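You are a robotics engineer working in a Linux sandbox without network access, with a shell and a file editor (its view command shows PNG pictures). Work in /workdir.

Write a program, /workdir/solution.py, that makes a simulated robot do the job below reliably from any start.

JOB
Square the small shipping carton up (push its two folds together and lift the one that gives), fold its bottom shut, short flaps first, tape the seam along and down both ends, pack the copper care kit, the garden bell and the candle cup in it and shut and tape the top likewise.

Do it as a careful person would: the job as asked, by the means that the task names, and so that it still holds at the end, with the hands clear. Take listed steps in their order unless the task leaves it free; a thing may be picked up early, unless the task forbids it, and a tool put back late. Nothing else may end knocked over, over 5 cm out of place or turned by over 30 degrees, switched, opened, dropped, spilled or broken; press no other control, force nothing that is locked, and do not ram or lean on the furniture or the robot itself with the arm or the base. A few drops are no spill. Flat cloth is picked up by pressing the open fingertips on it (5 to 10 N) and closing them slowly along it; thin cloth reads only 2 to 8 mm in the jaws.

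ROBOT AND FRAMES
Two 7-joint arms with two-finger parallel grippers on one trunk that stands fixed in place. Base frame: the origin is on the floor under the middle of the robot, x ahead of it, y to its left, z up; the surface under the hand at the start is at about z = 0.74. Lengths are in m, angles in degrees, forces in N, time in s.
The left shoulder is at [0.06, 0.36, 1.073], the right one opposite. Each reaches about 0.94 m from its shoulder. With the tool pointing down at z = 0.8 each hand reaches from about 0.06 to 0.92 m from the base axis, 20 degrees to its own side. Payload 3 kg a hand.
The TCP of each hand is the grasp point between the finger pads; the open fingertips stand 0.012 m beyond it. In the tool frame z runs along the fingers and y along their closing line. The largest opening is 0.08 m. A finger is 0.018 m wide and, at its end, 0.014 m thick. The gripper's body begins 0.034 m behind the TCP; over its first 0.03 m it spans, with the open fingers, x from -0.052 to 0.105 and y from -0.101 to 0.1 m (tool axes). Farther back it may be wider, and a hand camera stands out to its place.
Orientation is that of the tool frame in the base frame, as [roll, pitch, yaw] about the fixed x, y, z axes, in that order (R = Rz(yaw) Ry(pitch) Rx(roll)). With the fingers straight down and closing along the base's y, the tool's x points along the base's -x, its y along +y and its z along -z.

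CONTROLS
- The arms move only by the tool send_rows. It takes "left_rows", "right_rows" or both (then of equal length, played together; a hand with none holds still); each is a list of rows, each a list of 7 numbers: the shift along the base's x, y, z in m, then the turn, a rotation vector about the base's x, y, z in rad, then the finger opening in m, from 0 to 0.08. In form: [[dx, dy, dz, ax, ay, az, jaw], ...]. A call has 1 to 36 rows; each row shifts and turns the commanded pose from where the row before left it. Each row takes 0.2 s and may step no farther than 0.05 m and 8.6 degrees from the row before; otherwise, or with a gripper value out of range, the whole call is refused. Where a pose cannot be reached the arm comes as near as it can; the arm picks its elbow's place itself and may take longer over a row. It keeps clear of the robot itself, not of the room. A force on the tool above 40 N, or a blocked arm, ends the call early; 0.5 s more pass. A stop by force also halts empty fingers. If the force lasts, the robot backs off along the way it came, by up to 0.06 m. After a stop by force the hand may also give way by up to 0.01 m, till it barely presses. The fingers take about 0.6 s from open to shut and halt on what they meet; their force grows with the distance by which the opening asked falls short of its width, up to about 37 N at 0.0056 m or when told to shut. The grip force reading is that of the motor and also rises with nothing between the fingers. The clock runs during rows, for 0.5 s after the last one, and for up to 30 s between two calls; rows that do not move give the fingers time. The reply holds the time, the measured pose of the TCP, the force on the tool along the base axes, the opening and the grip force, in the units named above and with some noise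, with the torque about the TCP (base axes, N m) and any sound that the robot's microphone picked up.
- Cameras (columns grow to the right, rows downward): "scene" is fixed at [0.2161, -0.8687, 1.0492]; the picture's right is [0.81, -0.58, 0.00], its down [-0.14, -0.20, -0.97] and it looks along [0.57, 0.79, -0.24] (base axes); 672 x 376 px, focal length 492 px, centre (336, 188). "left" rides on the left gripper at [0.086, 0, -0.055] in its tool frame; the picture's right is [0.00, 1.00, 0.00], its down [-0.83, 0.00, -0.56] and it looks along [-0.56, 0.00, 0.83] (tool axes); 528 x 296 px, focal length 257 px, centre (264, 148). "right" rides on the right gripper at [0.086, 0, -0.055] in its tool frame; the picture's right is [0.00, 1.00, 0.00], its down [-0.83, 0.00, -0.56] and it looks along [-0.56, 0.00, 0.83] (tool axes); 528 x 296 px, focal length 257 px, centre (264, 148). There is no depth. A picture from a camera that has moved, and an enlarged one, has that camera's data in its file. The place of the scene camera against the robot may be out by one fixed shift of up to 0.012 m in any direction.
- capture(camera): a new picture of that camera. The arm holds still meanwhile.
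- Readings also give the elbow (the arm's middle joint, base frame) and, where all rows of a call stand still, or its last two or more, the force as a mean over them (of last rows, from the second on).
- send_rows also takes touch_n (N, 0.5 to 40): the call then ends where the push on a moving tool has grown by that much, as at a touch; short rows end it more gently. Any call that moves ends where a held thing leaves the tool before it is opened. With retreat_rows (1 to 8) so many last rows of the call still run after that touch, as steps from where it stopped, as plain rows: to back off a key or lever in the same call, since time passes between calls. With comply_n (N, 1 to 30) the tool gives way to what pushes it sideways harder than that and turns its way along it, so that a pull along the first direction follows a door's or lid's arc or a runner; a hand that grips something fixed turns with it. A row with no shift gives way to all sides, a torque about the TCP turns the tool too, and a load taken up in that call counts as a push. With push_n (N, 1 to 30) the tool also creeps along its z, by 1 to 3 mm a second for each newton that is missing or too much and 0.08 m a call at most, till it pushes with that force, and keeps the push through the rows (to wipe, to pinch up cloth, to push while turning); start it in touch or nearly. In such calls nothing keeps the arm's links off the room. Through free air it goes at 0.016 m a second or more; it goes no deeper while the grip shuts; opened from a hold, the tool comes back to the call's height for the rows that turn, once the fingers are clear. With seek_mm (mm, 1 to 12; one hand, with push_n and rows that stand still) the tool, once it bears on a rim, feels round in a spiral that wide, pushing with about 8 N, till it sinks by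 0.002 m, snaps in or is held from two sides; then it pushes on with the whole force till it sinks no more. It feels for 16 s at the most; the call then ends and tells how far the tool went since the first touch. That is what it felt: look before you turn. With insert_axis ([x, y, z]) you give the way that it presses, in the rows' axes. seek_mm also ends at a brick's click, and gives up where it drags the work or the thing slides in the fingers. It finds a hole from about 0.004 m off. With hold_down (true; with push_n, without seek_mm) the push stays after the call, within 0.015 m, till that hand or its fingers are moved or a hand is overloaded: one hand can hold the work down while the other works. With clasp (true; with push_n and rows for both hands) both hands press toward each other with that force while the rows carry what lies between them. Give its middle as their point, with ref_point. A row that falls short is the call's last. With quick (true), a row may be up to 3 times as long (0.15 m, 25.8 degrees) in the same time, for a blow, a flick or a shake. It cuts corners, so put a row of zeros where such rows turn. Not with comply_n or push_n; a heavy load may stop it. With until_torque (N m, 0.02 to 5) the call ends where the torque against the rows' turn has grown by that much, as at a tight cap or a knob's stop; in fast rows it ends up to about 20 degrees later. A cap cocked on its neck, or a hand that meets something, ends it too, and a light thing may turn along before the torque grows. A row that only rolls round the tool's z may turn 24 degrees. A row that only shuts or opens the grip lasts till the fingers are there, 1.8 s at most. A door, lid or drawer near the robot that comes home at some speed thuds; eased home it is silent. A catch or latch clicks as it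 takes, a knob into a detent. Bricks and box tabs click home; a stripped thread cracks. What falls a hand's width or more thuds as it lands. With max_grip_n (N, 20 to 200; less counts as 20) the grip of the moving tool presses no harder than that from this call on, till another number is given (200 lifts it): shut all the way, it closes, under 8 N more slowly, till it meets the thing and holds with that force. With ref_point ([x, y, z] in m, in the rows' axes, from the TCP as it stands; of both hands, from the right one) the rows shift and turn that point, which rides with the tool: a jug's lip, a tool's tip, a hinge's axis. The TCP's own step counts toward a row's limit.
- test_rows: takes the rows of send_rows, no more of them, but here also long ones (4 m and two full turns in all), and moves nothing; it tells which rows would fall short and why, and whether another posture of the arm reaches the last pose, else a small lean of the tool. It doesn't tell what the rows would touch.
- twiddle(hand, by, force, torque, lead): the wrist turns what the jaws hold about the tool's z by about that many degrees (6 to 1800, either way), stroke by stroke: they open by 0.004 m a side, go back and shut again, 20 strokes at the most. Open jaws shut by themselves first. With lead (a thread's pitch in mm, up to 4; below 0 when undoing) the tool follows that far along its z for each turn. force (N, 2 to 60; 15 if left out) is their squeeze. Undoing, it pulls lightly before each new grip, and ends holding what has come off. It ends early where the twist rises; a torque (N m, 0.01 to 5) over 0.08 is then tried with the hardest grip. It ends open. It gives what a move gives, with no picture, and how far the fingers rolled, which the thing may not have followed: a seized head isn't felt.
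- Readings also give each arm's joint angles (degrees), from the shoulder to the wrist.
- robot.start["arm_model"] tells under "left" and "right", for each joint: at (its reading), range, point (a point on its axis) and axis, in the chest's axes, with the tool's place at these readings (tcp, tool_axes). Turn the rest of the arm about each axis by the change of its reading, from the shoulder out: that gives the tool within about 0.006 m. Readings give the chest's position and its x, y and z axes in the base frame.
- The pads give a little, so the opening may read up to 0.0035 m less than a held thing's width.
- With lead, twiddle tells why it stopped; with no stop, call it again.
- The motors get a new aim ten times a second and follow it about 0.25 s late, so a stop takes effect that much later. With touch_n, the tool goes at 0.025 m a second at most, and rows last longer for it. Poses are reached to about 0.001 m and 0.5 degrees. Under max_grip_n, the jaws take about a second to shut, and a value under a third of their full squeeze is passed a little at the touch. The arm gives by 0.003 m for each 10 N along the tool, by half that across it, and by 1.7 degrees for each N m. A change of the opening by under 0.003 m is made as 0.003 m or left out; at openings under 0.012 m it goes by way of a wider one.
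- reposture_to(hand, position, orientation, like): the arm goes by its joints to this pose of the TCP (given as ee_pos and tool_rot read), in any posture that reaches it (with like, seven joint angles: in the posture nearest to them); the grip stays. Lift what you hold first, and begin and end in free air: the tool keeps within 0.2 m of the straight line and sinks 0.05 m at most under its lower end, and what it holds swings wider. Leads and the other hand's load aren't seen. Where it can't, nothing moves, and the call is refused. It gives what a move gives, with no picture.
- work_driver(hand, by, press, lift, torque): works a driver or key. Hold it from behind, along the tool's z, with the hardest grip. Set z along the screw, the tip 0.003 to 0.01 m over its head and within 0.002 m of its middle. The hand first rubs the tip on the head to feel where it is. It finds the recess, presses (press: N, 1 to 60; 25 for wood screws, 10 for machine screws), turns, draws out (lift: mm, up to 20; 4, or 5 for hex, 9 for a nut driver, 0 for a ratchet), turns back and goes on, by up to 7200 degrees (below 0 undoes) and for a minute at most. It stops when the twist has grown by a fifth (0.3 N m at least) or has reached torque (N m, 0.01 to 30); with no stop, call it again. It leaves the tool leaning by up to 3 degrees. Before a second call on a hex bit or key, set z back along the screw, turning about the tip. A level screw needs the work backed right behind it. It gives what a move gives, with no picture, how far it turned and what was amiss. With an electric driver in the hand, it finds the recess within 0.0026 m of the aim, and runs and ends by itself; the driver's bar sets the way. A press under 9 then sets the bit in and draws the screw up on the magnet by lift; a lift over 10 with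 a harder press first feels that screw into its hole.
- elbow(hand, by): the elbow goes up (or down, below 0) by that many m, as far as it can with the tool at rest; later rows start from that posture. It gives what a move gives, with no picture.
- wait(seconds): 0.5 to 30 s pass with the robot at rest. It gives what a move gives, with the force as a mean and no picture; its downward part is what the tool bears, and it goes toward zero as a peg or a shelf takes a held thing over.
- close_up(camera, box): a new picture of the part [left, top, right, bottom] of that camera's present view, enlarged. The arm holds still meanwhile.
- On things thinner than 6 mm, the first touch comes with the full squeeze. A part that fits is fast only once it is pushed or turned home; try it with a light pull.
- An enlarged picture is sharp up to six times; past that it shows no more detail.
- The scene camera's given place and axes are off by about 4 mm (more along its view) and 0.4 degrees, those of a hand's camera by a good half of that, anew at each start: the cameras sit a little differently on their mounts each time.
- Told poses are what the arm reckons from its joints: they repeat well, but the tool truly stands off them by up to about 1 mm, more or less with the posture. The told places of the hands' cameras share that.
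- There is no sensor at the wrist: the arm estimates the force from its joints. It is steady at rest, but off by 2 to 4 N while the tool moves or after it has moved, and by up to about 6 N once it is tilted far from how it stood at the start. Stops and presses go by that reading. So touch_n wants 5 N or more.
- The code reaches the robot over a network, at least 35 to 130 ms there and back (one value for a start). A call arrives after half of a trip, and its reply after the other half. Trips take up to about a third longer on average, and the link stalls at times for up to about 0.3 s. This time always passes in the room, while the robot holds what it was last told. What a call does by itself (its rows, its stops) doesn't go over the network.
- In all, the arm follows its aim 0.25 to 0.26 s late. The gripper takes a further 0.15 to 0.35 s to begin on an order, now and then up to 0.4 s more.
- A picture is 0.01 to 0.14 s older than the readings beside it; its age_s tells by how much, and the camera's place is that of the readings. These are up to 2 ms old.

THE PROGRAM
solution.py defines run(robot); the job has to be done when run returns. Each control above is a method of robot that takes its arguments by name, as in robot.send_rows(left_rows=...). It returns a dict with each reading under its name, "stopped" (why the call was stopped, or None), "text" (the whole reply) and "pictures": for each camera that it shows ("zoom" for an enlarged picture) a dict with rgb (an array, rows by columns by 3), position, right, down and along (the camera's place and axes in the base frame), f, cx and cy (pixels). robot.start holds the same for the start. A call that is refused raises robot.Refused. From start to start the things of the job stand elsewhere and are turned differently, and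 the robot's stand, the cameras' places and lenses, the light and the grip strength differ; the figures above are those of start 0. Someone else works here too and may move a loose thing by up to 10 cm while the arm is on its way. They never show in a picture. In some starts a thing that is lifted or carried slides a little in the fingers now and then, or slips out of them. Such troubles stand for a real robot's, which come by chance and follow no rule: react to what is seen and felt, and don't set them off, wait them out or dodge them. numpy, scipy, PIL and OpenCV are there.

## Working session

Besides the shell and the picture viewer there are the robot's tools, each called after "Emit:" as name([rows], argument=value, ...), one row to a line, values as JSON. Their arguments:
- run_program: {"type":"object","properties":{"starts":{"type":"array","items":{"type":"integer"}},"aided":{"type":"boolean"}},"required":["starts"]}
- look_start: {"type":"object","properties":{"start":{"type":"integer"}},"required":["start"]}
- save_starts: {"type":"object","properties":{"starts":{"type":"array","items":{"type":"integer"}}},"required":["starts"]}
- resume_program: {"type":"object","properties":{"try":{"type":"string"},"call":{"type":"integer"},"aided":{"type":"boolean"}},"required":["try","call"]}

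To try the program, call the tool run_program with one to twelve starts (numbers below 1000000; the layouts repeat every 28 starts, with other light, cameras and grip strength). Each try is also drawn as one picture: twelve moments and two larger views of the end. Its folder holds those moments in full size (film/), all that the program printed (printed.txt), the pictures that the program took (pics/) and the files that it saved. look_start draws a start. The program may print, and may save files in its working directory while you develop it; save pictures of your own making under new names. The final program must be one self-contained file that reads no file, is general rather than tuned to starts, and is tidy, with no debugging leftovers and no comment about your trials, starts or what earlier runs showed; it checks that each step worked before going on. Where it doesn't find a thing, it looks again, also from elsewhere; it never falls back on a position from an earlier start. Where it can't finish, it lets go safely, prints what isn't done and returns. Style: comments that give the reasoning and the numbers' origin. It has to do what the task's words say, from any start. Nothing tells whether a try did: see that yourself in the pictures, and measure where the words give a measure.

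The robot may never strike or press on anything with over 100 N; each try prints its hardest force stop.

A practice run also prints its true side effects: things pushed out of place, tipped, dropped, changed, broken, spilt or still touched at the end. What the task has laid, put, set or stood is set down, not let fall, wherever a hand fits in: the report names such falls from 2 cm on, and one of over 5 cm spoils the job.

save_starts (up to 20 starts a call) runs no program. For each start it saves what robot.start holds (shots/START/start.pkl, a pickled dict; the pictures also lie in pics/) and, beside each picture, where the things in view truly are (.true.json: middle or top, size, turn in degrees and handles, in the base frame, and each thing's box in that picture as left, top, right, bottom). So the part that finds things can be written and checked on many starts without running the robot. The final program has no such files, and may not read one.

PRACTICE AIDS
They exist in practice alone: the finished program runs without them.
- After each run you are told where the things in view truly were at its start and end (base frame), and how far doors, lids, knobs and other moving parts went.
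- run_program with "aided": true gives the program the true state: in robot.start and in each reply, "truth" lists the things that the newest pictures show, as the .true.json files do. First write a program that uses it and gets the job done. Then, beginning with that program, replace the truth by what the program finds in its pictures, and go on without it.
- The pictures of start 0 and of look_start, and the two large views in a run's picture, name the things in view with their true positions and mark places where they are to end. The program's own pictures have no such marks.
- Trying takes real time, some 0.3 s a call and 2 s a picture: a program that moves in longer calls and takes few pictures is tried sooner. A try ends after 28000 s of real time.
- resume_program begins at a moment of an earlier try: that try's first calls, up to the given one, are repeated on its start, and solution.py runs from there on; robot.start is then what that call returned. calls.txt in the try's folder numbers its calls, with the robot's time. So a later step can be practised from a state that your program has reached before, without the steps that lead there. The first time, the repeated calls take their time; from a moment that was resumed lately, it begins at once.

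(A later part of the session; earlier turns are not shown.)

```bash
cd /workdir && cat src/d_2_eyes.py
```

```text
# ---------------------------------------------------------------------------------------
# Finding the things
# ---------------------------------------------------------------------------------------
GOOD_COLOUR = {"kit": "blue", "bell": "brown", "cup": "green or brown"}
NEAREST = 0.02                                 # the hand cameras' least distance
CELL = 0.004                                   # of the maps of the table
MAP_X = np.arange(0.44, 0.96, CELL)            # up to the leaflet, whose drawings are brown too
MAP_Y = np.arange(-0.85, 0.52, CELL)


def disc(radius):
    """A kernel that averages a map over a disc."""
    steps = np.arange(-int(radius / CELL), int(radius / CELL) + 1) * CELL
    inside = (np.hypot(*np.meshgrid(steps, steps)) <= radius).astype(np.float32)
    return inside / inside.sum()


def peaks(response, count):
    """The places on the table of a map's highest peaks, at least 40 mm apart."""
    response, places = response.copy(), []
    for _ in range(count):
        row, column = np.unravel_index(np.argmax(response), response.shape)
        if response[row, column] < 0.15:
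            break
        places.append(vec(MAP_X[row], MAP_Y[column], TABLE))
        cv2.circle(response, (int(column), int(row)), int(0.04 / CELL), 0, -1)
    return places


def colour_map(views, colour, height):
    """Where the views show a colour at this height over the table."""
    def total(image_of):
        return sum(view.from_above(image_of(view), MAP_X, MAP_Y, TABLE + height) for view in views)
    return total(lambda view: view.free * view.mask(colour)) / np.maximum(total(lambda view: view.free), 1)


def moved(thing, x):
    return thing._replace(centre=vec(x[0], x[1], TABLE), yaw=x[2])


class Eyes:
    """Each find_ method returns a thing as it is seen now, or raises Trouble."""

    def __init__(self, robot, arms):
        self.robot, self.arms = robot, arms
        self.mount = {hand: np.zeros(6) for hand in HANDS}
        self.white = {}
        self.views = []         # the newest ones

    def shoot(self, *hands):
        views = self.views = []
        for hand in hands:
            picture = self.robot.capture(camera=hand)["pictures"][hand]
            if hand not in self.white:
                self.white[hand] = self.table_colour(View(hand, picture, self.arms.pose(hand), 1.0, self.mount[hand]))
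            views.append(View(hand, picture, self.arms.pose(hand), self.white[hand], self.mount[hand]))
        return views

    @staticmethod
    def table_colour(view):
        """Each camera has its own colour cast, which its first picture of the table shows."""
        xs, ys = np.arange(0.6, 0.87, 0.01), np.arange(-0.6, 0.26, 0.01)
        free, warm, rgb = (view.from_above(image, xs, ys, TABLE) for image in (view.free, view.warm, view.rgb))
        bare = (free > 0.9) & (warm < np.percentile(warm[free > 0.9], 20) + 0.25)
        return np.median(rgb[bare] / rgb[bare][:, 1:2], axis=0) * np.median(rgb[bare][:, 1])

    @staticmethod
    def find_table(view):
        """The near edge (x) and the left edge (y), where the pale top drops into the dark."""
        def edge(places, brightness):
            return places[3:-3][np.argmax(np.median(brightness[6:] - brightness[:-6], axis=1))]

        xs, ys = np.arange(0.43, 0.64, 0.002), np.arange(0.56, 0.2, -0.002)
        brightness = np.exp(view.light)
        near = edge(xs, view.from_above(brightness, xs, np.arange(-0.1, 0.2, 0.005), TABLE))
        return near, edge(ys, view.from_above(brightness, np.arange(near + 0.02, 0.86, 0.005), ys, TABLE).T)

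    # ----- carton ----------------------------------------------------------------------
    def find_flat(self, views):
        brown = colour_map(views, "brown", 0.01) - colour_map(views, "orange", 0.01)
        for place in peaks(cv2.filter2D(brown, -1, disc(0.15)), 1):
            guess = Box("lying", place, 90.0, FLAT_SHEAR)
            rough = max((climb(lambda x: overlap(views, moved(guess, x).shape(), "brown"),
                               (*place[:2], yaw), (0.03, 0.03, 16)) for yaw in (45, 90, 135)),
                        key=lambda x: overlap(views, moved(guess, x).shape(), "brown"))
            # The dark slots between the upper layer's flaps are 35 mm off the middle,
            # away from the fold that gives.
            flat = moved(guess, rough)
            if self.slots(views, flat._replace(yaw=flat.yaw + 180)) > self.slots(views, flat):
                flat = flat._replace(yaw=wrap(flat.yaw + 180))
            x, met = fit(views, lambda x: {"brown": moved(flat, x).shape()}, (*flat.centre[:2], flat.yaw), (0.02, 0.02, 5))
            if met > 0.4 and max(view.share(moved(flat, x).shape(), "brown") for view in views) > 0.95:
                return moved(flat, x)
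        raise Trouble("the flat carton is not in sight")

    @staticmethod
    def slots(views, flat):
        """How much darker than the board the darkest line near the slots' place is."""
        across = np.r_[-0.12:-0.065:0.005, 0.065:0.12:0.005][None, :, None]
        points = flat.centre + 0.009 * EZ + np.arange(0.02, 0.05, 0.001)[:, None, None] * flat.along + across * flat.across
        lines = [sample(view.light, view.project(points)).mean(axis=1) for view in views]
        return max(np.median(line) - line.min() for line in lines)

    def calibrate(self, views, flat):
        """Fit the cameras' mounts together with the flat carton, seen from several sides.
        The mounts are known to be off by about 0.25 degrees and 2 to 3 mm."""
        def mounts(x):
            return {"left": x[3:9], "right": x[9:]}

        x, met = fit(views, lambda x: {"brown": moved(flat, x).shape()}, np.r_[flat.centre[:2], flat.yaw, np.zeros(12)],
                     [0.02, 0.02, 5] + [0.005, 0.005, 0.005, 0.002, 0.002, 0.003] * 2, mounts)
        if met < 0.7:
            raise Trouble("the pictures of the flat carton do not agree")
        self.mount = mounts(x)
        return moved(flat, x)

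    def find_box(self, views, guesses):
        """The first of the guesses that can be made to fit well, else the best one."""
        best, top = None, 0.55
        for guess in guesses:
            box, met = self.fit_box(views, guess)
            if met > top:
                best, top = box, met
            if top > 0.75:
                break
        self.met = top
        if best is None:
            raise Trouble("the carton is not in sight")
        return best

    @staticmethod
    def fit_box(views, guess):
        def box(x):
            return moved(guess, x)._replace(shear=x[3], flaps=tuple(x[4:]))

        def score(x):
            # A flap inside the others' outline is taken to be as expected.
            return overlap(views, box(x).shape(), "brown") - 3 * np.abs(x[4:] - guess.flaps).sum()

        standing = guess.stance != "lying"
        x = np.r_[guess.centre[:2], guess.yaw, guess.shear, guess.flaps]
        x = climb(score, x, (0.04, 0.04, 16, 4 if standing else 24, 0, 0, 0, 0))
        for index in range(4, 8) if standing else ():
            x = max((np.where(np.arange(8) == index, angle, x) for angle in (x[index], *range(-90, 100, 10))), key=score)
        x = climb(score, x, (0.008, 0.008, 4, 4, 0, 0, 0, 0))
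        x, met = fit(views, lambda x: {"brown": box(x).shape()}, x, [0.01, 0.01, 4, 4] + [12 if standing else 2] * 4)
        return box(x), met

    @staticmethod
    def has_moved(views, box):
        """Whether a place 2 cm or more away explains the pictures clearly better."""
        views = [view for view in views if view.faces(box.shape())]

        def score(x):
            return overlap(views, moved(box, x).shape(), "brown")

        here = np.r_[box.centre[:2], box.yaw]
        best = climb(score, here, (0.04, 0.04, 0))
        return np.linalg.norm(best - here) > 0.02 and score(best) - score(here) > 0.05 * abs(score(best))

    @staticmethod
    def short_flap_angles(views, box):
        """Folded short flaps lie inside the box's outline. Their free edges are sought
        as the step from their lit top to the dark inside."""
        angles = np.arange(66.0, 125)
        found = []
        for end in (1, -1):
            slanted = box.across * cos(box.shear) + box.along * sin(box.shear)
            inward = -end * np.cross(slanted, EZ)
            hinge = box.point(end * HALF_LONG, 0, -BOARD) + np.linspace(-0.06, 0.06, 25)[:, None] * slanted
            directions = (sin(angles)[:, None] * inward + cos(angles)[:, None] * EZ)[:, None]
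            steps, counts = 0, 0
            for view in views:
                # The long flap and wall on the camera's side hide a part.
                side = np.sign((view.position - box.centre) @ box.across)
                wall = block((-HALF_LONG, side * HALF_SHORT, -WALL), (HALF_LONG, side * HALF_SHORT, 0))
                clear = view.free * (1 - view.draw([box.shape()[2 if side > 0 else 3],
                                                    np.array([box.point(*corner) for corner in wall])]))
                on, off = (view.project(hinge + (FLAP + beyond) * directions) for beyond in (-0.003, 0.003))
                seen = sample(clear, on) * sample(clear, off)
                steps += (seen * np.clip(sample(view.light, on) - sample(view.light, off), -0.5, 1)).sum(axis=1)
                counts += seen.sum(axis=1)
            response = steps / np.maximum(counts, 8)
            strong = np.maximum(response - 0.75 * response.max(), 0)
            found.append(float(strong @ angles / strong.sum()) if response.max() > 0.15 else 0.0)
        return found

    @staticmethod
    def is_taped(view, box):
        """Whether there is tape on both sides of the seam, end to end, and down the near wall."""
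        def covered(places):
            pixels = view.project(np.array([[box.point(*place) for place in places]]))
            return np.mean(sample(view.mask("orange"), pixels) > 0.5) > 0.85

        return all(covered([(along, across, BOARD) for along in np.arange(-0.105, 0.106, 0.005)]) and
                   covered([(-HALF_LONG - BOARD / 2, across, up) for up in np.arange(-0.03, -0.007, 0.002)])
                   for across in (-0.008, 0.008))

    # ----- goods -----------------------------------------------------------------------
    @staticmethod
    def is_in_box(name, view, box):
        """From above, each good shows a few hundred pixels of its colour in the opening."""
        colour = {"kit": "blue", "bell": "copper", "cup": "green"}[name]
        opening = view.draw([np.array([box.point(x, y, 0) for x in (-0.105, 0.105) for y in (-0.07, 0.07)])])
        lit = cv2.blur(view.mask(colour) * (view.light > -2.2), (3, 3)) > 0.7
        return (opening * view.free * lit).sum() > 60

    def find_good(self, name, views, box):
        """On the table, beside the carton. It is only taken to lie tipped over if it does
        not fit standing."""
        for view in views:
            view.ignore(box.shape())
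        chart = colour_map(views, GOOD_COLOUR[name], 0.02)
        places = peaks(1.6 * cv2.filter2D(chart, -1, disc(0.024)) - 2 * cv2.filter2D(chart, -1, disc(0.06)), 4)
        best, top = None, 0.5
        for tipped, yaws in ((False, (0, 60, 120) if name == "kit" else (0,)), (True, range(0, 360, 60))):
            needed = top + 0.2 * tipped
            for start in [Good(name, place, yaw, tipped) for place in places for yaw in yaws]:
                good, rating = self.rate_good(views, start)
                if rating > max(top, needed):
                    best, top = good, rating
            if top > 0.75:
                break
        self.met = top
        if best is None:
            raise Trouble(f"the {name} is not in sight")
        return best

    @staticmethod
    def rate_good(views, start):
        colour = GOOD_COLOUR[start.name]
        turn = 0 if start.round else 16
        x = climb(lambda x: overlap(views, moved(start, x).shape(), colour), (*start.centre[:2], start.yaw), (0.008, 0.008, turn))
        x, met = fit(views, lambda x: {colour: moved(start, x).shape()}, x, (0.01, 0.01, max(turn, 0.001)))
        good = moved(start, x)
        # Seen from above, bell and cup are both copper discs; the cup's wall adds green.
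        areas = [view.draw(good.shape()) * view.free for view in views]
        green = sum((area * view.green).sum() for area, view in zip(areas, views)) / max(np.sum(areas), 1)
        if good.name != "kit" and (green > 0.015) != (good.name == "cup"):
            return good, 0.0
        return good, met * min(1.0, max(view.share(good.shape(), colour) for view in views) / 0.7)

    # ----- tape gun --------------------------------------------------------------------
    def find_gun(self, views):
        """The gun as it lies on the table. Its red hub is found first, then its handle."""
        def gun(x):
            return Gun(vec(x[0], x[1], TABLE + GUN_HEIGHT) - rot(EZ, x[2]) @ ROLL_AT, rot(EZ, x[2]))

        def shapes(x):
            handle, hub, roll = (gun(x).place(part) for part in (HANDLE, HUB, ROLL))
            return {"red": [handle, hub], "red or orange": [handle, roll]}

        def score(x):
            return overlap(views, shapes(x)["red"], "red")

        for place in peaks(cv2.filter2D(colour_map(views, "red", 0.055), -1, disc(0.035)), 2):
            x = max((vec(*place[:2], yaw) for yaw in range(-180, 180, 6)), key=score)
            x, met = fit(views, shapes, climb(score, x, (0.008, 0.008, 4)), (0.01, 0.01, 5))
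            self.met = met
            if met > 0.5:
                return gun(x)
        raise Trouble("the tape gun is not in sight")

    def find_slide(self, grip):
        """How the gun sits off the given grip: (x, z, turn about y) in its own frame, the
        ways in which it can slide between the jaws. The right camera sees its handle from
        30 mm away and a bit of the roll."""
        view, = self.shoot("right")
        tool = self.arms.pose("right")

        def shapes(x):
            # From so near, the rest of the mount's error shows; x[3:] takes it up.
            R = tool.R @ grip.R.T
            turned = R @ rot(EZ, x[4]) @ rot(EY, x[2])
            gun = Gun(tool.p + R @ vec(x[0], x[3], x[1]) - turned @ grip.p, turned)
            # The camera shows nothing that is nearer than NEAREST, so the handle is cut there.
            handle, forward = gun.place(HANDLE), turned[:, 0]
            missing = np.maximum(NEAREST - view.in_camera(handle)[:, 2], 0)
            handle += np.outer(missing / (forward @ view.axes[2]), forward)
            return {"red": [handle], "red or orange": [handle, gun.place(ROLL)]}

        def score(x):
            return overlap([view], shapes(x)["red"], "red")

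        x = max((vec(0, 0, turn, 0, 0) for turn in range(-14, 12)), key=score)
        x = climb(score, x, (0, 0.002, 2, 0.002, 0))
        for _ in range(3):
            x, met = fit([view], shapes, x, (0.005, 0.003, 5, 0.002, 2))
        self.met = met
        # Held too far back, the handle would look the same, but the roll would be missing.
        handle, roll = shapes(x)["red or orange"]
        view.ignore([handle])
        self.roll = view.share([roll], "red or orange")
        if met < 0.25 or view.share([roll], "red or orange") < 0.15:
            raise Trouble("the gun does not sit in the fingers as it should")
        return x[:3]
```

```bash
cd /workdir && cat src/e_1_plan.py
```

```text
# ---------------------------------------------------------------------------------------
# Places, and the planning of grasps
# ---------------------------------------------------------------------------------------
# The box stands here: within both arms' reach, with room to turn it over in front of the
# leaflet, and where the right wrist can follow the tape gun down both of its ends.
WORK = vec(0.68, -0.10, TABLE)
# The hands rest where their cameras see the box from the front left and the front right.
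REST = {hand: view_pose(WORK + 0.12 * EZ, -50 * SIDE[hand], 39, 0.5) for hand in HANDS}
REST_JOINTS = {"left": (8, -5, 22, 106, 3, 74, -21), "right": (2, -17, 6, 118, 5, 75, -43)}
# Views of each hand's half of the table. The later ones are for what the first one misses.
LOOKOUTS = {
    "left": [view_pose(vec(x, y, TABLE), turn, slant, 0.57) for x, y, turn, slant in
             ((0.75, 0.12, 0, 22), (0.82, 0.26, 0, 30), (0.80, -0.02, -25, 30), (0.62, 0.12, -40, 15))],
    "right": [view_pose(vec(x, y, TABLE), turn, slant, 0.55) for x, y, turn, slant in
              ((0.79, -0.48, 0, 27), (0.82, -0.64, -15, 32), (0.80, -0.30, 15, 30), (0.62, -0.48, 30, 15))]}
OVER_ALL = 1.06     # a TCP this high clears the highest flap, 0.26 m over the table

# The gun is held by the very front of its handle: what the roller presses with is limited
# by the leverage that prises the jaws open. The camera is over the handle's rear, which
# keeps the last joint in its range from one end wall to the other. In the gun's frame:
GUN_GRIP = Pose(vec(0.062, 0, 0), leaning(180, -10))

# How the goods are held for packing and where they go. All three are stacked in the 70 mm
# strip that the top's short flaps do not sweep: the kit across the bottom, the bell and
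# the cup on it. The hand only fits into the box with its bar along the seam and its camera
# over a long wall, and the leans lift the camera over that wall.
# ahead, up: the TCP from the good's foot; across, height: the TCP in the box.
Packing = namedtuple("Packing", "ahead up lean box_lean across height")
PACKING = {"kit": Packing(0.028, 0.030, 18, 30, -0.030, 0.052),
           "bell": Packing(0.0, 0.024, 28, 28, -0.033, 0.061),
           "cup": Packing(0.0, 0.038, 6, 6, 0.022, 0.075)}
PARK_X = {"kit": 0.60, "cup": 0.69, "bell": 0.78}   # the tallest farthest from the left wrist

Obstacle = namedtuple("Obstacle", "centre yaw size round")


def block_points(low, high):
    axes = [np.linspace(a, b, 2 + int((b - a) / 0.015)) for a, b in zip(low, high)]
    return np.stack(np.meshgrid(*axes), -1).reshape(-1, 3)


# The open hand in its tool frame: fingers, bar, motor and camera.
HAND_POINTS = np.vstack([
    block_points((-0.009, 0.036, -0.034), (0.009, 0.054, 0.012)),
    block_points((-0.009, -0.054, -0.034), (0.009, -0.036, 0.012)),
    block_points((-0.024, -0.101, -0.064), (0.024, 0.101, -0.034)),
    block_points((-0.052, -0.03, -0.1), (-0.03, 0.03, -0.06)),
    block_points((0.074, -0.02, -0.086), (0.113, 0.02, -0.047))])


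def distance_to(points, thing):
    """How far points are beside or above a thing on the table (negative: inside it)."""
    local = (points - thing.centre) @ rot(EZ, thing.yaw)
    if thing.round:
        beside = np.hypot(local[:, 0], local[:, 1]) - thing.size[0] / 2
    else:
        beside = (np.abs(local[:, :2]) - vec(*thing.size[:2]) / 2).max(axis=1)
    return np.maximum(beside, local[:, 2] - thing.size[2])


def clearance(pose, obstacles):
    """The least distance between the open hand and the obstacles or, for all but the
    fingers, the table. The leaflet leans back from x = 0.91, or from behind the good."""
    points = HAND_POINTS @ pose.R.T + pose.p
    body = points[HAND_POINTS[:, 2] < -0.033]
    behind = max(0.91, pose.p[0] + 0.06) + 0.3 * (body[:, 2] - TABLE) - body[:, 0]
    return min([body[:, 2].min() - TABLE, behind.min()] + [distance_to(points, o).min() for o in obstacles])


def strain(hand, pose):
    """0 where an arm reaches a pose with ease, 1 near its limits: the ends of its last
    joint, and 0.715 m from shoulder to wrist. The wrist is 0.207 m behind the TCP and
    0.088 m off the tool's axis (from the arm model)."""
    to_shoulder = vec(0.06, 0.36 * SIDE[hand], 1.073) - (pose.p - 0.207 * pose.R[:, 2])
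    axial = to_shoulder @ pose.R[:, 2]
    stretch = np.hypot(axial, np.linalg.norm(to_shoulder - axial * pose.R[:, 2]) - 0.088)
    twist = SIDE[hand] * swing_twist(hand, pose.R)[1]
    return max(0.0, (stretch - 0.64) / 0.055, (twist - 75) / 25, (-190 - twist) / 30)


def footprint(thing):
    corners = np.array([(x, y, 0) for x in (-0.5, 0, 0.5) for y in (-0.5, 0, 0.5)]) * thing.size
    return corners @ rot(EZ, thing.yaw).T + thing.centre


def grasps(hand, good, ahead, up, leans, obstacles):
    """Ways to take a good, the best first, as (pose, toward, lean)."""
    rated = []
    for toward in np.arange(-180, 180, 15) if good.round else (good.yaw, good.yaw + 180):
        for lean in leans:
            pose = Pose(good.centre + ahead * heading(toward) + up * EZ, leaning(toward, lean), OPEN)
            room = clearance(pose, obstacles)
            load = max(strain(hand, pose), strain(hand, pose._replace(p=pose.p + 0.1 * EZ)))
            if room > 0.003 and load < 1.3:
                cost = load + max(0.0, 0.02 - room) / 0.01 + abs(lean) / 100
                rated.append((cost + abs(wrap(toward + 90)) / 1000, pose, toward, lean))
    return [entry[1:] for entry in sorted(rated, key=lambda entry: entry[0])]


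def packing(good):
    """A cup that lies on its side has to be held lower, by its widest part."""
    how = PACKING[good.name]
    lower = 0.012 if good.tipped and good.name == "cup" else 0.0
    return how._replace(up=how.up - lower, height=how.height - lower)
```

```bash
cd /workdir && sed -n 1,380p src/e_2_job.py
```

```text
# ---------------------------------------------------------------------------------------
# The job
# ---------------------------------------------------------------------------------------
class Job:
    """Each step raises Trouble if a check fails, and can be begun again after recover()."""

    def __init__(self, robot):
        self.arms = Arms(robot)
        self.eyes = Eyes(robot, self.arms)
        self.table = None       # near edge (x) and left edge (y)
        self.box = None         # as last seen
        self.gun_home = None    # where the gun lay when it was taken, until it is back there
        self.goods = {}         # those that are still on the table
        self.held = {}          # by hand: the name of what it holds, and the pose it took it in
        self.squaring_y = WORK[1]
        self.calibrated = False

    def steps(self):
        return [
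            ("find the things", self.survey),
            ("move the goods aside", self.park_goods),
            ("square the carton up", self.square_up),
            ("stand it up", self.stand_up),
            ("fold the bottom's short flaps", self.fold_short_flaps),
            ("fold the bottom's long flaps", self.fold_long_flaps),
            ("tape the bottom", self.seal),
            ("turn the box over", self.turn_over),
            ("spread the top's long flaps", self.spread_long_flaps),
            ("pack the care kit", lambda: self.pack("kit")),
            ("pack the bell", lambda: self.pack("bell")),
            ("pack the cup", lambda: self.pack("cup")),
            ("raise the top's long flaps", self.raise_long_flaps),
            ("fold the top's short flaps", self.fold_short_flaps),
            ("fold the top's long flaps", self.fold_long_flaps),
            ("tape the top", self.seal),
        ]

    def attempt(self, name, step):
        """Returns whether the step could be done. If not, the hands are left clear."""
        for tries in range(5):
            try:
                if self.holds("left") or self.holds("right"):
                    raise Trouble("a hand is not empty")
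                if tries and self.box is not None:
                    self.look_at_box()
                step()
                return True
            except Trouble as trouble:
                print(f"Trying to {name}: {trouble}")
                self.recover()
        return False

    def recover(self):
        """Put back what the hands hold and bring them to rest, as far as that goes."""
        for action, hand in ((self.back_off, "right"), (self.back_off, "left"), (self.put_back, "left"),
                             (self.rest, "left"), (self.put_back, "right"), (self.rest, "right")):
            for _ in range(2):
                try:
                    action(hand)
                    break
                except Trouble as trouble:
                    print(f"Getting clear: {trouble}")

    def holds(self, hand):
        """The gun's handle, the thinnest thing that is carried, reads 22 mm."""
        if not 0.015 < self.arms.gap(hand) < 0.065:
            self.held.pop(hand, None)
        return hand in self.held

    def put_back(self, hand):
        if self.holds(hand):
            name, (p, R, _) = self.held[hand]
            if name == "gun":
                return self.put_gun_back()
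            self.rise_and_fly(**{hand: Pose(at_height(p, 1.0), R)})
            self.set_down(hand, Pose(p, R))

    def back_off(self, hand):
        arms = self.arms
        p, R, jaw = arms.pose(hand)
        if not self.holds(hand):
            if jaw < 0.045:
                arms.grip(hand, 0.05)
            p = p - 0.025 * at_height(R[:, 2], 0)      # fingers that point at a wall leave it
        arms.move(speed=0.1, **{hand: [Pose(p), Pose(at_height(p, max(p[2], OVER_ALL)))]})

    # ----- helpers ---------------------------------------------------------------------
    def rise_and_fly(self, height=OVER_ALL, **goals):
        """First straight up, then to the goals. A hand that holds something stays shut."""
        ways = {}
        for hand, goal in goals.items():
            p = self.arms.aim[hand].p
            ways[hand] = [Pose(at_height(p, max(p[2], height))), goal._replace(jaw=None if self.holds(hand) else OPEN)]
        self.arms.fly(**ways)

    def rest(self, *hands):
        hands = hands or HANDS
        self.rise_and_fly(**{hand: REST[hand] for hand in hands})
        for hand in hands:
            if not self.holds(hand):
                self.arms.take_posture(hand, REST_JOINTS[hand])

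    def both(self, pose_of, steps, speed, touch=None):
        """Move the hands in mirror image through pose_of(hand, *step) for each step."""
        ways = {hand: [pose_of(hand, *step) for step in steps] for hand in HANDS}
        return self.arms.move(speed=speed, turn=25, touch=touch, **ways)

    def approach(self, pose_of, steps):
        """Fly both hands to the box, and make sure that it is still there."""
        self.arms.fly(**{hand: [pose_of(hand, *step) for step in steps] for hand in HANDS})
        self.confirm_box()

    # ----- looking ---------------------------------------------------------------------
    def confirm_box(self):
        if self.eyes.has_moved(self.eyes.shoot(*HANDS), self.box):
            raise Trouble("the carton is not where it was")

    def search(self, find, *hands, height=OVER_ALL):
        """Look from one lookout after the other until find(views) succeeds."""
        for index in range(len(LOOKOUTS["left"])):
            self.rise_and_fly(height, **{hand: LOOKOUTS[hand][index] for hand in hands})
            try:
                return find(self.eyes.shoot(*hands))
            except Trouble as trouble:
                last = trouble
        raise last

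    def look_at_box(self, expected=None):
        """From the resting poses, or else from the lookouts. The carton should be as
        expected, but may still be as it was."""
        def find(views):
            if expected is None and self.box.is_flat:
                return self.eyes.find_flat(views)
            return self.eyes.find_box(views, [self.box] if expected is None else [expected, self.box])

        try:
            self.box = find(self.eyes.shoot(*HANDS))
        except Trouble:
            self.box = self.search(find, *HANDS)
            self.rest()
        return self.box

    def survey(self):
        def find_flat(views):
            self.table = self.table or self.eyes.find_table(views[0])
            return self.eyes.find_flat(views)

        self.box = self.search(find_flat, *HANDS, height=0)
        gun = self.search(self.eyes.find_gun, "right")
        self.look_at_goods(SIZE)
        # While squaring, the right camera is low and reaches 0.385 m to the right of the
        # lower long wall's middle; it has to stay clear of the gun's roll.
        self.squaring_y = max(WORK[1] - 0.01, gun.place(ROLL_AT)[1] + ROLL_RADIUS + 0.385)

    def look_at_goods(self, names):
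        missing = list(names)

        def find(views):
            for name in list(missing):
                try:
                    self.goods[name] = self.eyes.find_good(name, views, self.box)
                    missing.remove(name)
                except Trouble:
                    pass
            if missing:
                raise Trouble(f"the {missing[0]} is not in sight")

        self.search(find, "left")

    # ----- goods -----------------------------------------------------------------------
    def obstacles(self, name):
        others = [good for good in self.goods.values() if good.name != name]
        if self.box.is_flat:
            return others
        return others + [Obstacle(self.box.centre, self.box.yaw, (0.23, 2 * (HALF_SHORT + FLAP), 0.19), False)]

    def packing_grasp(self, good):
        """The pose in which a good can be taken for packing as it stands, or None."""
        how = packing(good)
        for pose, _, _ in grasps("left", good, how.ahead, how.up, [how.lean], self.obstacles(good.name)):
            if strain("left", pose) < 0.9:
                return pose
        return None

    def strip_start(self):
        """Turning the box over, the left camera comes down to 26 mm over the table up to
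        0.245 m to the left of the box's middle. The goods wait beyond that."""
        return max(self.squaring_y, WORK[1]) + 0.255

    def is_parked(self, good):
        return footprint(good)[:, 1].min() > self.strip_start() - 0.008 and self.packing_grasp(good) is not None

    def parking_places(self, good):
        """Free places in the strip, the best first."""
        near, left = self.table
        half = good.size[0] / 2
        first = self.strip_start() + half
        rated = []
        for x in np.arange(near + 0.04, 0.81, 0.015):
            for y in np.arange(first, max(left - half - 0.015, first) + 0.001, 0.015):
                place = good._replace(centre=vec(x, y, TABLE), yaw=-90.0)
                room = min([0.05] + [distance_to(footprint(place), o).min() for o in self.obstacles(good.name)])
                if room > 0.025:
                    cost = abs(x - PARK_X[good.name]) + 0.5 * abs(y - first - 0.02) + 10 * (0.05 - room)
                    rated.append((cost, place))
        return [place for _, place in sorted(rated, key=lambda entry: entry[0])]

    def handover_places(self, good):
        """Free places beside the carton that both hands reach, the nearest first."""
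        carton = Obstacle(self.box.centre, self.box.yaw, (0.38, 0.27, 0.02), False)
        places = [good._replace(centre=vec(x, y, TABLE), yaw=-90.0)
                  for x in np.arange(0.6, 0.81, 0.02) for y in np.arange(0.0, 0.17, 0.02)]
        free = [place for place in places
                if min(distance_to(footprint(place), o).min() for o in [carton] + self.obstacles(good.name)) > 0.03]
        return sorted(free, key=lambda place: np.linalg.norm(place.centre - good.centre))

    def plan_move(self, hand, good, places):
        """A grasp and the pose in which the hand sets the good down, or None."""
        obstacles = self.obstacles(good.name)
        for grasp, toward, lean in grasps(hand, good, 0.0, 0.024, (0, 10, 20, 30, 40), obstacles)[:8]:
            turns = (0, -30, 30, -60, 60, -90, 90) if good.round else (wrap(-90 - toward), wrap(90 - toward))
            for place in places[:12]:
                for turn in sorted(turns, key=abs):
                    goal = Pose(at_height(place.centre, grasp.p[2]), leaning(toward + turn, lean))
                    if strain(hand, goal) > 1 or clearance(goal, obstacles) < 0.008:
                        continue
                    way = [Pose(p + dz * EZ, R) for (p, R, _), heights in
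                           ((grasp, (0.1, 0, 0.07)), (goal, (0.07, 0, 0.1))) for dz in heights]
                    if self.arms.can_fly(hand, way):
                        return grasp, goal
        return None

    def take(self, hand, good, grasp):
        """Close a hand on a good, after a look from above and one from beside it."""
        arms = self.arms
        arms.fly(**{hand: Pose(grasp.p + 0.1 * EZ, grasp.R, OPEN)})
        seen = self.goods[good.name] = self.eyes.find_good(good.name, self.eyes.shoot(hand), self.box)
        turn = 0.0 if good.round else wrap(seen.yaw - good.yaw, 180)
        if np.linalg.norm(seen.centre - good.centre) > 0.02 or abs(turn) > 15:
            raise Trouble(f"the {good.name} is not where it was")
        grasp = Pose(seen.centre + rot(EZ, turn) @ (grasp.p - good.centre), rot(EZ, turn) @ grasp.R)
        arms.move(speed=0.1, **{hand: Pose(grasp.p + 0.05 * EZ, grasp.R)})
        if arms.move(touch=12, **{hand: grasp}):
            raise Trouble(f"a finger came down on the {good.name}")
        if self.eyes.shoot(hand)[0].share(seen.shape(), GOOD_COLOUR[good.name]) < 0.5:
            raise Trouble(f"the {good.name} is not between the fingers")
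        arms.grip(hand, 0.0)
        self.held[hand] = good.name, grasp
        if not self.holds(hand):
            raise Trouble(f"the fingers missed the {good.name}")

    def set_down(self, hand, goal, jaw=OPEN):
        """Lower a hand's load and let go. If it has slid in the fingers, it lands early."""
        self.arms.move(speed=0.07, **{hand: Pose(goal.p + 0.025 * EZ, goal.R)})
        self.arms.move(touch=7, **{hand: Pose(goal.p + 0.0005 * EZ)})
        self.arms.grip(hand, jaw)
        self.held.pop(hand, None)

    def park(self, goods):
        """Move one of these goods into the strip: the tallest that the left hand can get
        at. If it can get at none, the right hand brings one within its reach."""
        arms = self.arms
        for hand, places in (("left", self.parking_places), ("right", self.handover_places)):
            for good in sorted(goods, key=lambda good: -good.size[2]):
                plan = self.plan_move(hand, good, places(good))
                if plan:
                    grasp, goal = plan
                    self.take(hand, good, grasp)
                    # 0.07 m lifts its foot over the other goods.
                    arms.move(speed=0.08, **{hand: arms.shifted(hand, 0.07 * EZ)})
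                    arms.fly(speed=0.15, **{hand: Pose(goal.p + 0.07 * EZ, goal.R)})
                    self.set_down(hand, goal)
                    if hand == "right":
                        self.rest(hand)
                    return
        raise Trouble("there is no way to move the goods aside")

    def park_goods(self):
        for _ in range(7):
            self.look_at_goods(self.goods)
            waiting = [good for good in self.goods.values() if not self.is_parked(good)]
            if not waiting:
                return
            self.park(waiting)
        raise Trouble("the goods are still in the way")

    def pack(self, name):
        arms, box = self.arms, self.box
        try:
            self.look_at_goods([name])
        except Trouble:
            # It may have slipped out over the box.
            arms.fly(left=view_pose(box.point(0, 0, 0), -60, 5, 0.32))
            if not self.eyes.is_in_box(name, *self.eyes.shoot("left"), box):
                raise
            del self.goods[name]
            return
        if self.packing_grasp(self.goods[name]) is None:
            self.park_goods()
        good = self.goods[name]
        how = packing(good)
        self.take("left", good, self.packing_grasp(good))
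        goal = Pose(box.centre + how.across * box.across + how.height * EZ, leaning(box.yaw - 90, how.box_lean))
        above = Pose(at_height(goal.p, 1.0), goal.R)
        arms.move(left=Pose(at_height(arms.aim["left"].p, 1.0)), speed=0.1)
        arms.fly(left=above, speed=0.15)
        self.confirm_box()
        self.set_down("left", goal, 0.07)
        arms.move(left=above, speed=0.1)
        if not self.eyes.is_in_box(name, *self.eyes.shoot("left"), box):
            raise Trouble(f"the {name} is not seen in the box")
        del self.goods[name]

    # ----- the flat carton -------------------------------------------------------------
    def slide_flat(self):
        """Slide the carton under the open right fingers to where it is squared."""
        arms = self.arms
        goal = vec(WORK[0], self.squaring_y - 0.075, TABLE)
        for _ in range(6):
            self.rise_and_fly(0.9, right=view_pose(self.box.centre, 0, 22, 0.42))
            flat = self.box = self.eyes.find_flat(self.eyes.shoot("right"))
            turn = wrap(90 - flat.yaw)
            if np.linalg.norm(goal - flat.centre) < 0.012 and abs(turn) < 4:
                return
            turn = np.clip(turn, -60, 60)

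            def pose(t, up):
                p = flat.centre + t * (goal - flat.centre) + up * EZ
                return tip_pose(p, leaning(180 + (t - 0.5) * turn), OPEN, TIP_MIDDLE)

            arms.fly(right=[pose(0, 0.12), pose(0, 0.025)])
            # The carton is 12 mm thick; 5 mm less gives about 12 N.
            arms.move(right=pose(0, 0.007), speed=0.03)
            arms.move(right=pose(1, 0.007), speed=0.08, turn=20)
            arms.move(right=pose(1, 0.1))
            self.box = flat._replace(centre=goal, yaw=flat.yaw + turn)
        raise Trouble("the flat carton does not slide into place")

    def calibrate(self):
        """Three views for each camera, from different sides and distances."""
        views = self.eyes.shoot(*HANDS)
        for hand in HANDS:
            target = self.box.centre + (0.06 * EY if hand == "left" else 0)
            for turn, slant, distance in ((10, 28, 0.30), (-100, 32, 0.36)):
                self.arms.fly(**{hand: view_pose(target, turn * SIDE[hand], slant, distance)})
                views += self.eyes.shoot(hand)
            self.rest(hand)
        self.box = self.eyes.calibrate(views, self.box)
        self.calibrated = True

    def square_up(self):
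        if self.box.is_flat:
            self.slide_flat()
            self.rest()
            if self.calibrated:
                self.look_at_box()
            else:
                self.calibrate()
        if abs(self.box.shear) > 15:
            self.push_folds()
        if abs(self.box.shear) > 15:
            raise Trouble("the carton does not stay square")

    def push_folds(self):
        """Push the folds together. The right one gives: it is led up and over in an arc."""
        arms, box = self.arms, self.box
        opened = 90 + box.shear
        middle = box.centre + 0.075 * cos(opened) * box.along       # of the lower long wall

        def tip(hand, out, up, lean=5, edge=TIP_FAR_SIDE):
            R = leaning(box.yaw if hand == "left" else box.yaw + 180, -lean)
            return tip_pose(middle + SIDE[hand] * out * box.along + up * EZ, R, 0.05, edge)

        def arc(angle, more, rise=0.0):
            """The right fold swings on a short wall, 0.15 m, round the lower wall's edge."""
            radius, angle = 0.15 + more, max(angle, opened + 0.4)
            return tip("right", 0.11 + radius * cos(angle), BOARD + radius * sin(angle) + rise)
```

```bash
cd /workdir && sed -n 380,720p src/e_2_job.py
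```

```text
        arms.fly(left=tip("left", 0.125, 0.08), right=arc(0, 0.015, 0.07))
        self.confirm_box()
        # The left fold lies on the table, the right one 8 mm higher. 8 mm of squeeze on
        # each side gives the friction that lifts it.
        arms.move(left=tip("left", 0.119, 0.0019), right=arc(0, 0.009), speed=0.08)
        arms.move(left=tip("left", 0.102, 0.0019), right=arc(0, -0.008), speed=0.02)
        arms.move(left=[tip("left", out, 0.0019) for out in (0.102, 0.102, 0.106, 0.110, 0.114)],
                  right=[arc(*s) for s in ((5.5, -0.008), (10.5, -0.006), (15.5, -0.003), (20.5, -0.001), (30, 0))],
                  speed=0.04)
        self.box = box._replace(centre=middle - 0.05 * box.along, shear=-45.0)     # should it stop here
        # The left short wall comes up too; the left hand leans away from it.
        arms.move(left=tip("left", 0.121, 0.0025, 33, TIP_CAMERA_SIDE), speed=0.03)
        arms.move(right=[arc(*s) for s in ((45, -0.001), (60, -0.002), (75, -0.003), (90, -0.006), (97, -0.01))],
                  speed=0.08)
        arms.move(left=[tip("left", *s, TIP_CAMERA_SIDE) for s in ((0.15, 0.03, 33), (0.2, 0.12, 33), (0.27, 0.27, 20))],
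                  speed=0.1)
        # Folded card springs back by some 40 degrees, so it is held that far past square.
        arms.move(right=[arc(110, -0.006), arc(126, -0.006)], speed=0.1)
        arms.wait(20)
        arms.move(right=[arc(110, -0.003), arc(90, 0), arc(70, 0.02), arc(70, 0.1)], speed=0.12)
        self.rest()
        self.look_at_box(Box("lying", middle + 0.03 * box.along, box.yaw, -5.0))

    # ----- moving the box --------------------------------------------------------------
    def turn_between_hands(self, start, axis, half, goal, steps):
        """Clasp two opposite walls with the open fingertips and roll the box about the
        line between them (azimuth `axis`), carrying the middle of that line from `start`
        to `goal` and the line itself onto y. Steps are (roll, tilt, height), where tilt
        raises the wrists over the line."""
        def pose(hand, step, gap, rise=0.0):
            roll, tilt, height = steps[step]
            share = np.clip((step % len(steps) - 1) / (len(steps) - 3), 0, 1)
            yaw = axis + share * wrap(90 - axis)
            R = rot(heading(yaw), roll) @ leaning(yaw if hand == "left" else yaw + 180, tilt - 90)
            out = SIDE[hand] * (half + gap + 0.009 * abs(sin(tilt)))
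            p = start + share * (goal - start) + out * heading(yaw) + (height + rise) * EZ
            return tip_pose(p, R, 0.05, TIP_MIDDLE)

        squeeze = -0.0035      # about 8 N, which the walls bear
        self.approach(pose, [(0, 0.05, 0.2), (0, 0.03, 0.06)])
        self.both(pose, [(0, 0.015)], 0.1)
        self.both(pose, [(0, squeeze)], 0.02)
        self.both(pose, [(step, squeeze) for step in range(1, len(steps) - 1)], 0.1)
        self.both(pose, [(-1, squeeze)], 0.04)
        self.both(pose, [(-1, 0.015)], 0.03)
        self.both(pose, [(-1, 0.025, 0.05), (-1, 0.06, 0.2)], 0.2)
        self.rest()

    def stand_up(self):
        """Stand the tube on its far end, so that the bottom flaps point up."""
        box = self.box
        if box.stance == "lying":
            up = 0.10                                   # keeps the hands' bars over the goods
            over_middle = up - (HALF_SHORT + BOARD / 2)
            start = box.centre + over_middle * np.tan(np.radians(box.shear)) * box.along
            # The corners are 0.164 m from the line between the hands.
            heights = ((0, up), (0, 0.14), (22, 0.175), (45, 0.18), (68, 0.175), (90, 0.155), (90, 0.1315))
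            self.turn_between_hands(start, box.yaw, HALF_LONG + BOARD / 2, WORK + over_middle * EX,
                                    [(roll - 38, 35, height) for roll, height in heights])
            if self.look_at_box(Box("inverted", WORK, 90.0)).stance == "lying":
                raise Trouble("the tube is still lying")

    def turn_over(self):
        """Roll the box over onto its taped bottom. The hands start tilted up and, being
        upside down by then, end tilted the other way."""
        box = self.box
        steps = [(0, 35, 0.093), (0, 35, 0.13), (20, 25, 0.17), (45, 14, 0.19), (90, 0, 0.2),
                 (135, -14, 0.19), (160, -22, 0.17), (180, -28, 0.13), (180, -28, 0.098)]
        # The box has the same outline either way up; the tape tells which it is.
        if self.tape_on_top():
            self.turn_between_hands(box.centre, box.yaw + 90, HALF_SHORT + BOARD / 2, WORK, steps)
        self.look_at_box(Box("upright", WORK, 0.0, -box.shear))
        if self.tape_on_top():
            self.box = self.box._replace(stance="inverted", flaps=(90.0,) * 4)
            raise Trouble("the box has not turned over")

    def tape_on_top(self):
        top = self.box._replace(stance="inverted")
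        band = [np.array([top.point(x, y, 0) for x in (-0.1, 0.1) for y in (-0.012, 0.012)])]
        # The shaded inside of the open box is of a like hue, but only in patches.
        return min(view.share(band, "orange") for view in self.eyes.shoot(*HANDS)) > 0.7

    def swivel(self, yaw):
        """Bring the standing box to the work place at `yaw` (0 or 90), holding it by the
        long flap on its right or far side."""
        arms = self.arms
        for _ in range(3):
            box = self.box
            turn, lean = wrap(yaw - box.yaw), np.clip(box.flaps[3], -25, 25)
            if abs(turn) < 5 and np.linalg.norm(box.centre - WORK) < 0.018:
                return

            def pose(t, rise=0.0, jaw=None):
                now = box._replace(centre=box.centre + t * (WORK - box.centre), yaw=box.yaw + t * turn)
                # The flap stays as the fingers hold it; it is left leaning out, so that the
                # short flaps can swing past it.
                angle = lean + min(1.0, 3 * t) * (-6 - lean)
                p = now.point(0, -HALF_SHORT + 0.062 * sin(angle), 0.062 * cos(angle) + rise)
                return Pose(p, rot(now.along, -angle) @ leaning(now.yaw + 180), jaw)

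            arms.fly(right=pose(0, 0.06, 0.05))
            self.confirm_box()
            arms.move(right=pose(0), speed=0.08)
            if not 0.001 < arms.grip("right", 0.0) < 0.01:
                raise Trouble("the fingers missed the long flap")
            self.box = box._replace(yaw=box.yaw + turn / 2)       # should it stop on the way
            arms.move(right=[pose(t) for t in np.arange(1, 7) / 6], speed=0.1, turn=25)
            arms.grip("right", 0.04)
            arms.move(right=pose(1, 0.06))
            self.rest("right")
            self.look_at_box(box._replace(centre=WORK, yaw=yaw, flaps=(*box.flaps[:3], -6.0)))
        raise Trouble("the box does not follow its flap")

    # ----- flaps -----------------------------------------------------------------------
    def fold_short_flaps(self):
        """With the seam along y, each hand pushes a short flap in and down with one finger
        and then draws it toward its wall. Bent to 160 degrees it springs back to about level."""
        def pose(hand, inside, up):
            # `inside`: the pad of the inner finger from the wall. The hands are moved a
            # little away from their cameras, which must clear the near long flap.
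            along = SIDE[hand] * (HALF_LONG - BOARD / 2 - inside + OPEN / 2)
            return tip_pose(self.box.point(along, 0.012, up - BOARD), leaning(self.box.yaw + 90), OPEN, TIP_MIDDLE)

        self.swivel(90)
        for hold in (5, 15, 25):
            self.approach(pose, [(-0.035, 0.13)])
            self.both(pose, [(-0.035, 0.055)], 0.1)
            self.both(pose, [(0, 0.055), (0.02, 0.04), (0.02, 0), (0.019, -0.036)], 0.06)
            self.both(pose, [(0.011, -0.036)], 0.03)
            self.arms.wait(hold)
            self.both(pose, [(0.02, -0.036), (0.02, 0.0), (0.01, 0.06), (0.0, 0.13)], 0.06)
            self.rest()
            box = self.look_at_box(self.box._replace(flaps=(95.0, 95.0, *self.box.flaps[2:])))
            # Under 87 degrees they would catch the long flaps.
            if min(box.flaps[:2]) > 60 and min(self.eyes.short_flap_angles(self.eyes.views, box)) > 87:
                return
        raise Trouble("the short flaps do not stay down")

    def at_long_flap(self, hand, inside, up, lean=45):
        """With the seam along x: both fingertips of a hand `inside` the long wall on its
        side and `up` from the hinge, the hand leaning in from outside."""
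        point = self.box.point(0, SIDE[hand] * (FLAP - inside), up)
        return tip_pose(point, leaning(self.box.yaw + 90 * SIDE[hand], -lean), 0.06)

    def with_long_flaps(self, angle):
        return self.box._replace(flaps=(*self.box.flaps[:2], angle, angle))

    def spread_long_flaps(self):
        """Bend the long flaps out to 120 degrees; they stay at about 60, out of the hand's way."""
        def pose(hand, inside, up):
            return self.at_long_flap(hand, inside, up, 25)

        self.approach(pose, [(0, 0.13)])
        self.both(pose, [(0.013, 0.087), (0.026, 0.054)], 0.1)
        self.both(pose, [(-0.02, 0.052), (-0.045, 0.03), (-0.053, 0.002), (-0.046, -0.026)], 0.08)
        self.both(pose, [(-0.05, 0.002), (-0.04, 0.037), (-0.02, 0.062), (-0.02, 0.12)], 0.1)
        self.rest()
        if max(self.look_at_box(self.with_long_flaps(-60.0)).flaps[2:]) > -45:
            raise Trouble("the long flaps do not stay spread")

    def raise_long_flaps(self):
        """Push the spread flaps 43 degrees past upright. They spring back to lean in a little,
        into the short flaps' way, so they are then nudged out to 20 degrees."""
        pose = self.at_long_flap
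        self.rest()
        if min(self.look_at_box().flaps[2:]) < -25:
            self.approach(pose, [(-0.1, 0.12)])
            self.both(pose, [(-0.1, 0.03, 50), (-0.085, 0.005, 60)], 0.15)
            self.both(pose, [(-0.05, 0.012, 60), (-0.03, 0.03, 60), (-0.005, 0.05, 50), (0.025, 0.04), (0.029, 0.037)], 0.08)
            self.both(pose, [(0.01, 0.05), (-0.03, 0.06), (-0.04, 0.11, 35)], 0.1)
            self.box = self.with_long_flaps(7.0)
        self.approach(pose, [(0.008, 0.12, 25)])
        self.both(pose, [(0.021, 0.087, 25), (0.034, 0.054, 25), (-0.003, 0.054, 25)], 0.08)
        self.both(pose, [(0.025, 0.06, 25), (0.008, 0.13, 25)], 0.08)
        self.rest()
        if not all(-25 < angle < 1 for angle in self.look_at_box(self.with_long_flaps(-8.0)).flaps[2:]):
            raise Trouble("the long flaps do not stand up")

    def fold_long_flaps(self):
        """Fold both long flaps flat at once, so that the light box does not tip. After
        10 s they spring back to about 45 degrees, where one hand can cover both."""
        pose = self.at_long_flap
        if self.box.flaps[3] < 25:
            self.swivel(0)
        self.approach(pose, [(-0.06, 0.12)])
        self.both(pose, [(-0.045, 0.05)], 0.1)
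        if self.both(pose, [(-0.005, 0.05), (0.025, 0.04), (0.045, 0.02)], 0.05, touch=15):
            raise Trouble("something is in the long flaps' way")
        self.both(pose, [(0.05, 0.003), (0.05, 0.0)], 0.025)
        self.arms.wait(10)
        self.both(pose, [(0.045, 0.025), (0.01, 0.05), (-0.03, 0.09)], 0.06)
        self.rest()
        if min(self.look_at_box(self.with_long_flaps(45.0)).flaps[2:]) < 33:
            raise Trouble("the long flaps spring back too far")

    # ----- tape ------------------------------------------------------------------------
    def seal(self):
        box = self.box
        # The far wall is near the end of the right arm's reach.
        if box.centre[0] > WORK[0] + 0.008 or np.linalg.norm(box.centre - WORK) > 0.03 or abs(box.yaw) > 6:
            low = box.hinge - 0.04
            self.turn_between_hands(box.centre, box.yaw + 90, HALF_SHORT + BOARD / 2, WORK,
                                    [(0, 35, low + rise) for rise in (0, 0.012, 0.012, 0.001)])
            self.look_at_box()
        self.hold_seam()
        self.take_gun()
        stuck_to_far_wall = self.tape()
        self.put_gun_back()
        self.rest()
        box = self.look_at_box(self.box)
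        self.arms.fly(left=view_pose(box.point(-0.08, 0, 0), -10, 45, 0.34))
        taped = self.eyes.is_taped(*self.eyes.shoot("left"), box)
        self.rest("left")
        if not (taped and stuck_to_far_wall):
            raise Trouble("the strip does not reach from wall to wall")

    def hold_seam(self):
        """The left hand holds both long flaps down near their near end, a finger on each."""
        def pose(up, jaw):
            return tip_pose(self.box.point(-0.08, 0, up), leaning(self.box.yaw + 180, -30), jaw)

        self.arms.fly(left=pose(0.1, OPEN))
        self.confirm_box()
        self.arms.move(left=[pose(0.03, OPEN), pose(0.012, 0.07)], speed=0.05)
        self.arms.move(left=[pose(0.003, 0.06), pose(-0.008, 0.06)], speed=0.012)
        self.box = self.with_long_flaps(90.0)
        self.confirm_box()

    def take_gun(self):
        arms = self.arms

        def grasp(up):
            return Pose(gun.place(GUN_GRIP.p) + up * EZ, gun.R @ GUN_GRIP.R, 0.05)

        gun = self.search(self.eyes.find_gun, "right")
        arms.fly(right=grasp(0.1))
        gun = self.eyes.find_gun(self.eyes.shoot("right"))
        arms.move(right=[grasp(0.1), grasp(0.04)], speed=0.12)
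        if arms.move(right=grasp(0), touch=12):
            raise Trouble("a finger came down on the gun")
        arms.grip("right", 0.0)
        if not 0.018 < arms.gap("right") < 0.026 or np.abs(self.grip_on_gun().p - GUN_GRIP.p).max() > 0.008:
            raise Trouble("the fingers missed the gun's handle")
        self.held["right"] = "gun", grasp(0)
        self.gun_home = self.gun_home or gun
        arms.move(right=arms.shifted("right", 0.12 * EZ), speed=0.06)

    def grip_on_gun(self):
        """Where the tool now is in the gun's frame. The camera tells a slide to within
        2 mm and 1 degree, so less than that is taken for none."""
        slide = self.eyes.find_slide(GUN_GRIP)
        along, across, turn = np.where(np.abs(slide) > (0.003, 0.002, 1.2), slide, 0.0)
        return Pose(GUN_GRIP.p - rot(EY, -turn) @ vec(along, 0, across), rot(EY, -turn) @ GUN_GRIP.R)

    def put_gun_back(self):
        arms = self.arms
        try:
            grip = self.grip_on_gun()
        except Trouble:
            grip = GUN_GRIP
        p, R = self.gun_home.place(grip.p), self.gun_home.R @ grip.R
        # Its nose hangs 0.19 m under the fingers at first.
        if arms.aim["right"].p[1] > -0.38:
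            arms.fly(right=[Pose(at_height(arms.aim["right"].p, max(arms.aim["right"].p[2], 1.15))),
                            Pose(vec(0.55, -0.4, 1.15))])
        arms.fly(right=Pose(p + 0.15 * EZ, R))
        self.set_down("right", Pose(p, R), 0.05)
        self.gun_home = None
        arms.move(right=Pose(p + 0.15 * EZ))

    def tape(self):
        """Run the roller up the far wall, along the seam and down the near wall. The tape
        sticks from 4 N on, and then rips audibly off the roll. Returns whether it was
        heard to on the far wall, which the cameras cannot get behind."""
        arms, box = self.arms, self.box
        grip, sunk = GUN_GRIP, 0.0

        def roller(along, up, nose=0.0):
            """The roller's axle in the box's directions, from the top of the shut flaps.
            The gun points down, its nose `nose` degrees ahead of the handle."""
            forward = sin(nose) * box.along - cos(nose) * EZ
            R = np.column_stack([forward, np.cross(-box.across, forward), -box.across])
            return Pose(box.point(along, 0, BOARD + up - sunk) + R @ (grip.p - ROLLER_AT), R @ grip.R)

        def roll(*steps, speed=0.03):
            arms.heard = ""
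            arms.move(right=[roller(*step) for step in steps], speed=speed, turn=20)
            return arms.heard

        # Over the far wall the arm would be stretched too far, so the gun comes from the side.
        beside = roller(0.134, -0.051)
        arms.fly(right=[Pose(vec(0.68, -0.42, 1.08)), Pose(vec(0.74, -0.33, 1.1), beside.R),
                        Pose(beside.p - 0.14 * EY - 0.01 * EX)])
        grip = self.grip_on_gun()
        if np.linalg.norm(rotvec(grip.R @ GUN_GRIP.R.T)) > np.radians(8) or np.abs(grip.p - GUN_GRIP.p).max() > 0.012:
            raise Trouble("the gun has slid in the fingers")
        roll((0.134, -0.051), speed=0.1)
        # The roller meets the wall at 0.126 m, and the gun gives by 2 mm for each newton.
        # The push has to keep growing, for jaws that were prised open do not spring back.
        heard = roll((0.112, -0.051, -5), speed=0.02)
        heard += roll((0.104, -0.004, -6))
        # The roller is lifted over the edge, where it would catch; the tape bridges the gap.
        heard += roll((0.108, 0.006, -5), (0.108, 0.016, -2), (0.102, 0.015))
        free = arms.force("right")[2]
        for _ in range(4):
            roll((0.1, 0.006), speed=0.015)
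            missing = 9 - (arms.force("right")[2] - free)
            if abs(missing) < 3:
                break
            sunk += missing / 2500        # the flaps and the arm give by 0.4 mm per newton
        roll((0.02, 0.006))
        # The tape now holds the far half, and the left hand moves out of the gun's lane.
        beside = leaning(box.yaw + 90, -40)
        arms.move(left=arms.shifted("left", vec(-0.03, 0, 0.05)))
        arms.fly(left=[arms.shifted("left", 0.1 * EY), tip_pose(box.point(0.02, 0.06, 0.035), beside, 0.06)])
        arms.move(left=tip_pose(box.point(0.02, 0.06, 0.008), beside), speed=0.05)
        arms.move(left=tip_pose(box.point(0.02, 0.06, -0.0075), beside), speed=0.012)
        roll((-0.108, 0.006))
        # Round the near edge the gun swings until it points at the wall, clear of the edge.
        roll((-0.122, 0.007, 15), (-0.131, 0.0, 35), (-0.132, -0.01, 60), (-0.131, -0.016, 82))
        roll((-0.118, -0.016, 82), speed=0.015)
        roll((-0.117, -0.046, 82))
        # Backing off pulls the tape over the blade.
        roll((-0.135, -0.046, 70), (-0.15, -0.046, 45), (-0.19, -0.046, 25), (-0.21, 0.0, 10), (-0.2, 0.07, 10), speed=0.08)
        arms.move(left=arms.shifted("left", vec(0, 0.05, 0.06)))
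        self.rest("left")
        return "rip" in heard and "snap" not in heard


def run(robot):
    job = Job(robot)
    steps = job.steps()
    for index, (name, step) in enumerate(steps):
        if not job.attempt(name, step):
            print("Not done: " + ", ".join(name for name, _ in steps[index:]) + ".")
            return
    print("The goods are packed and the carton is taped at both ends.")
```

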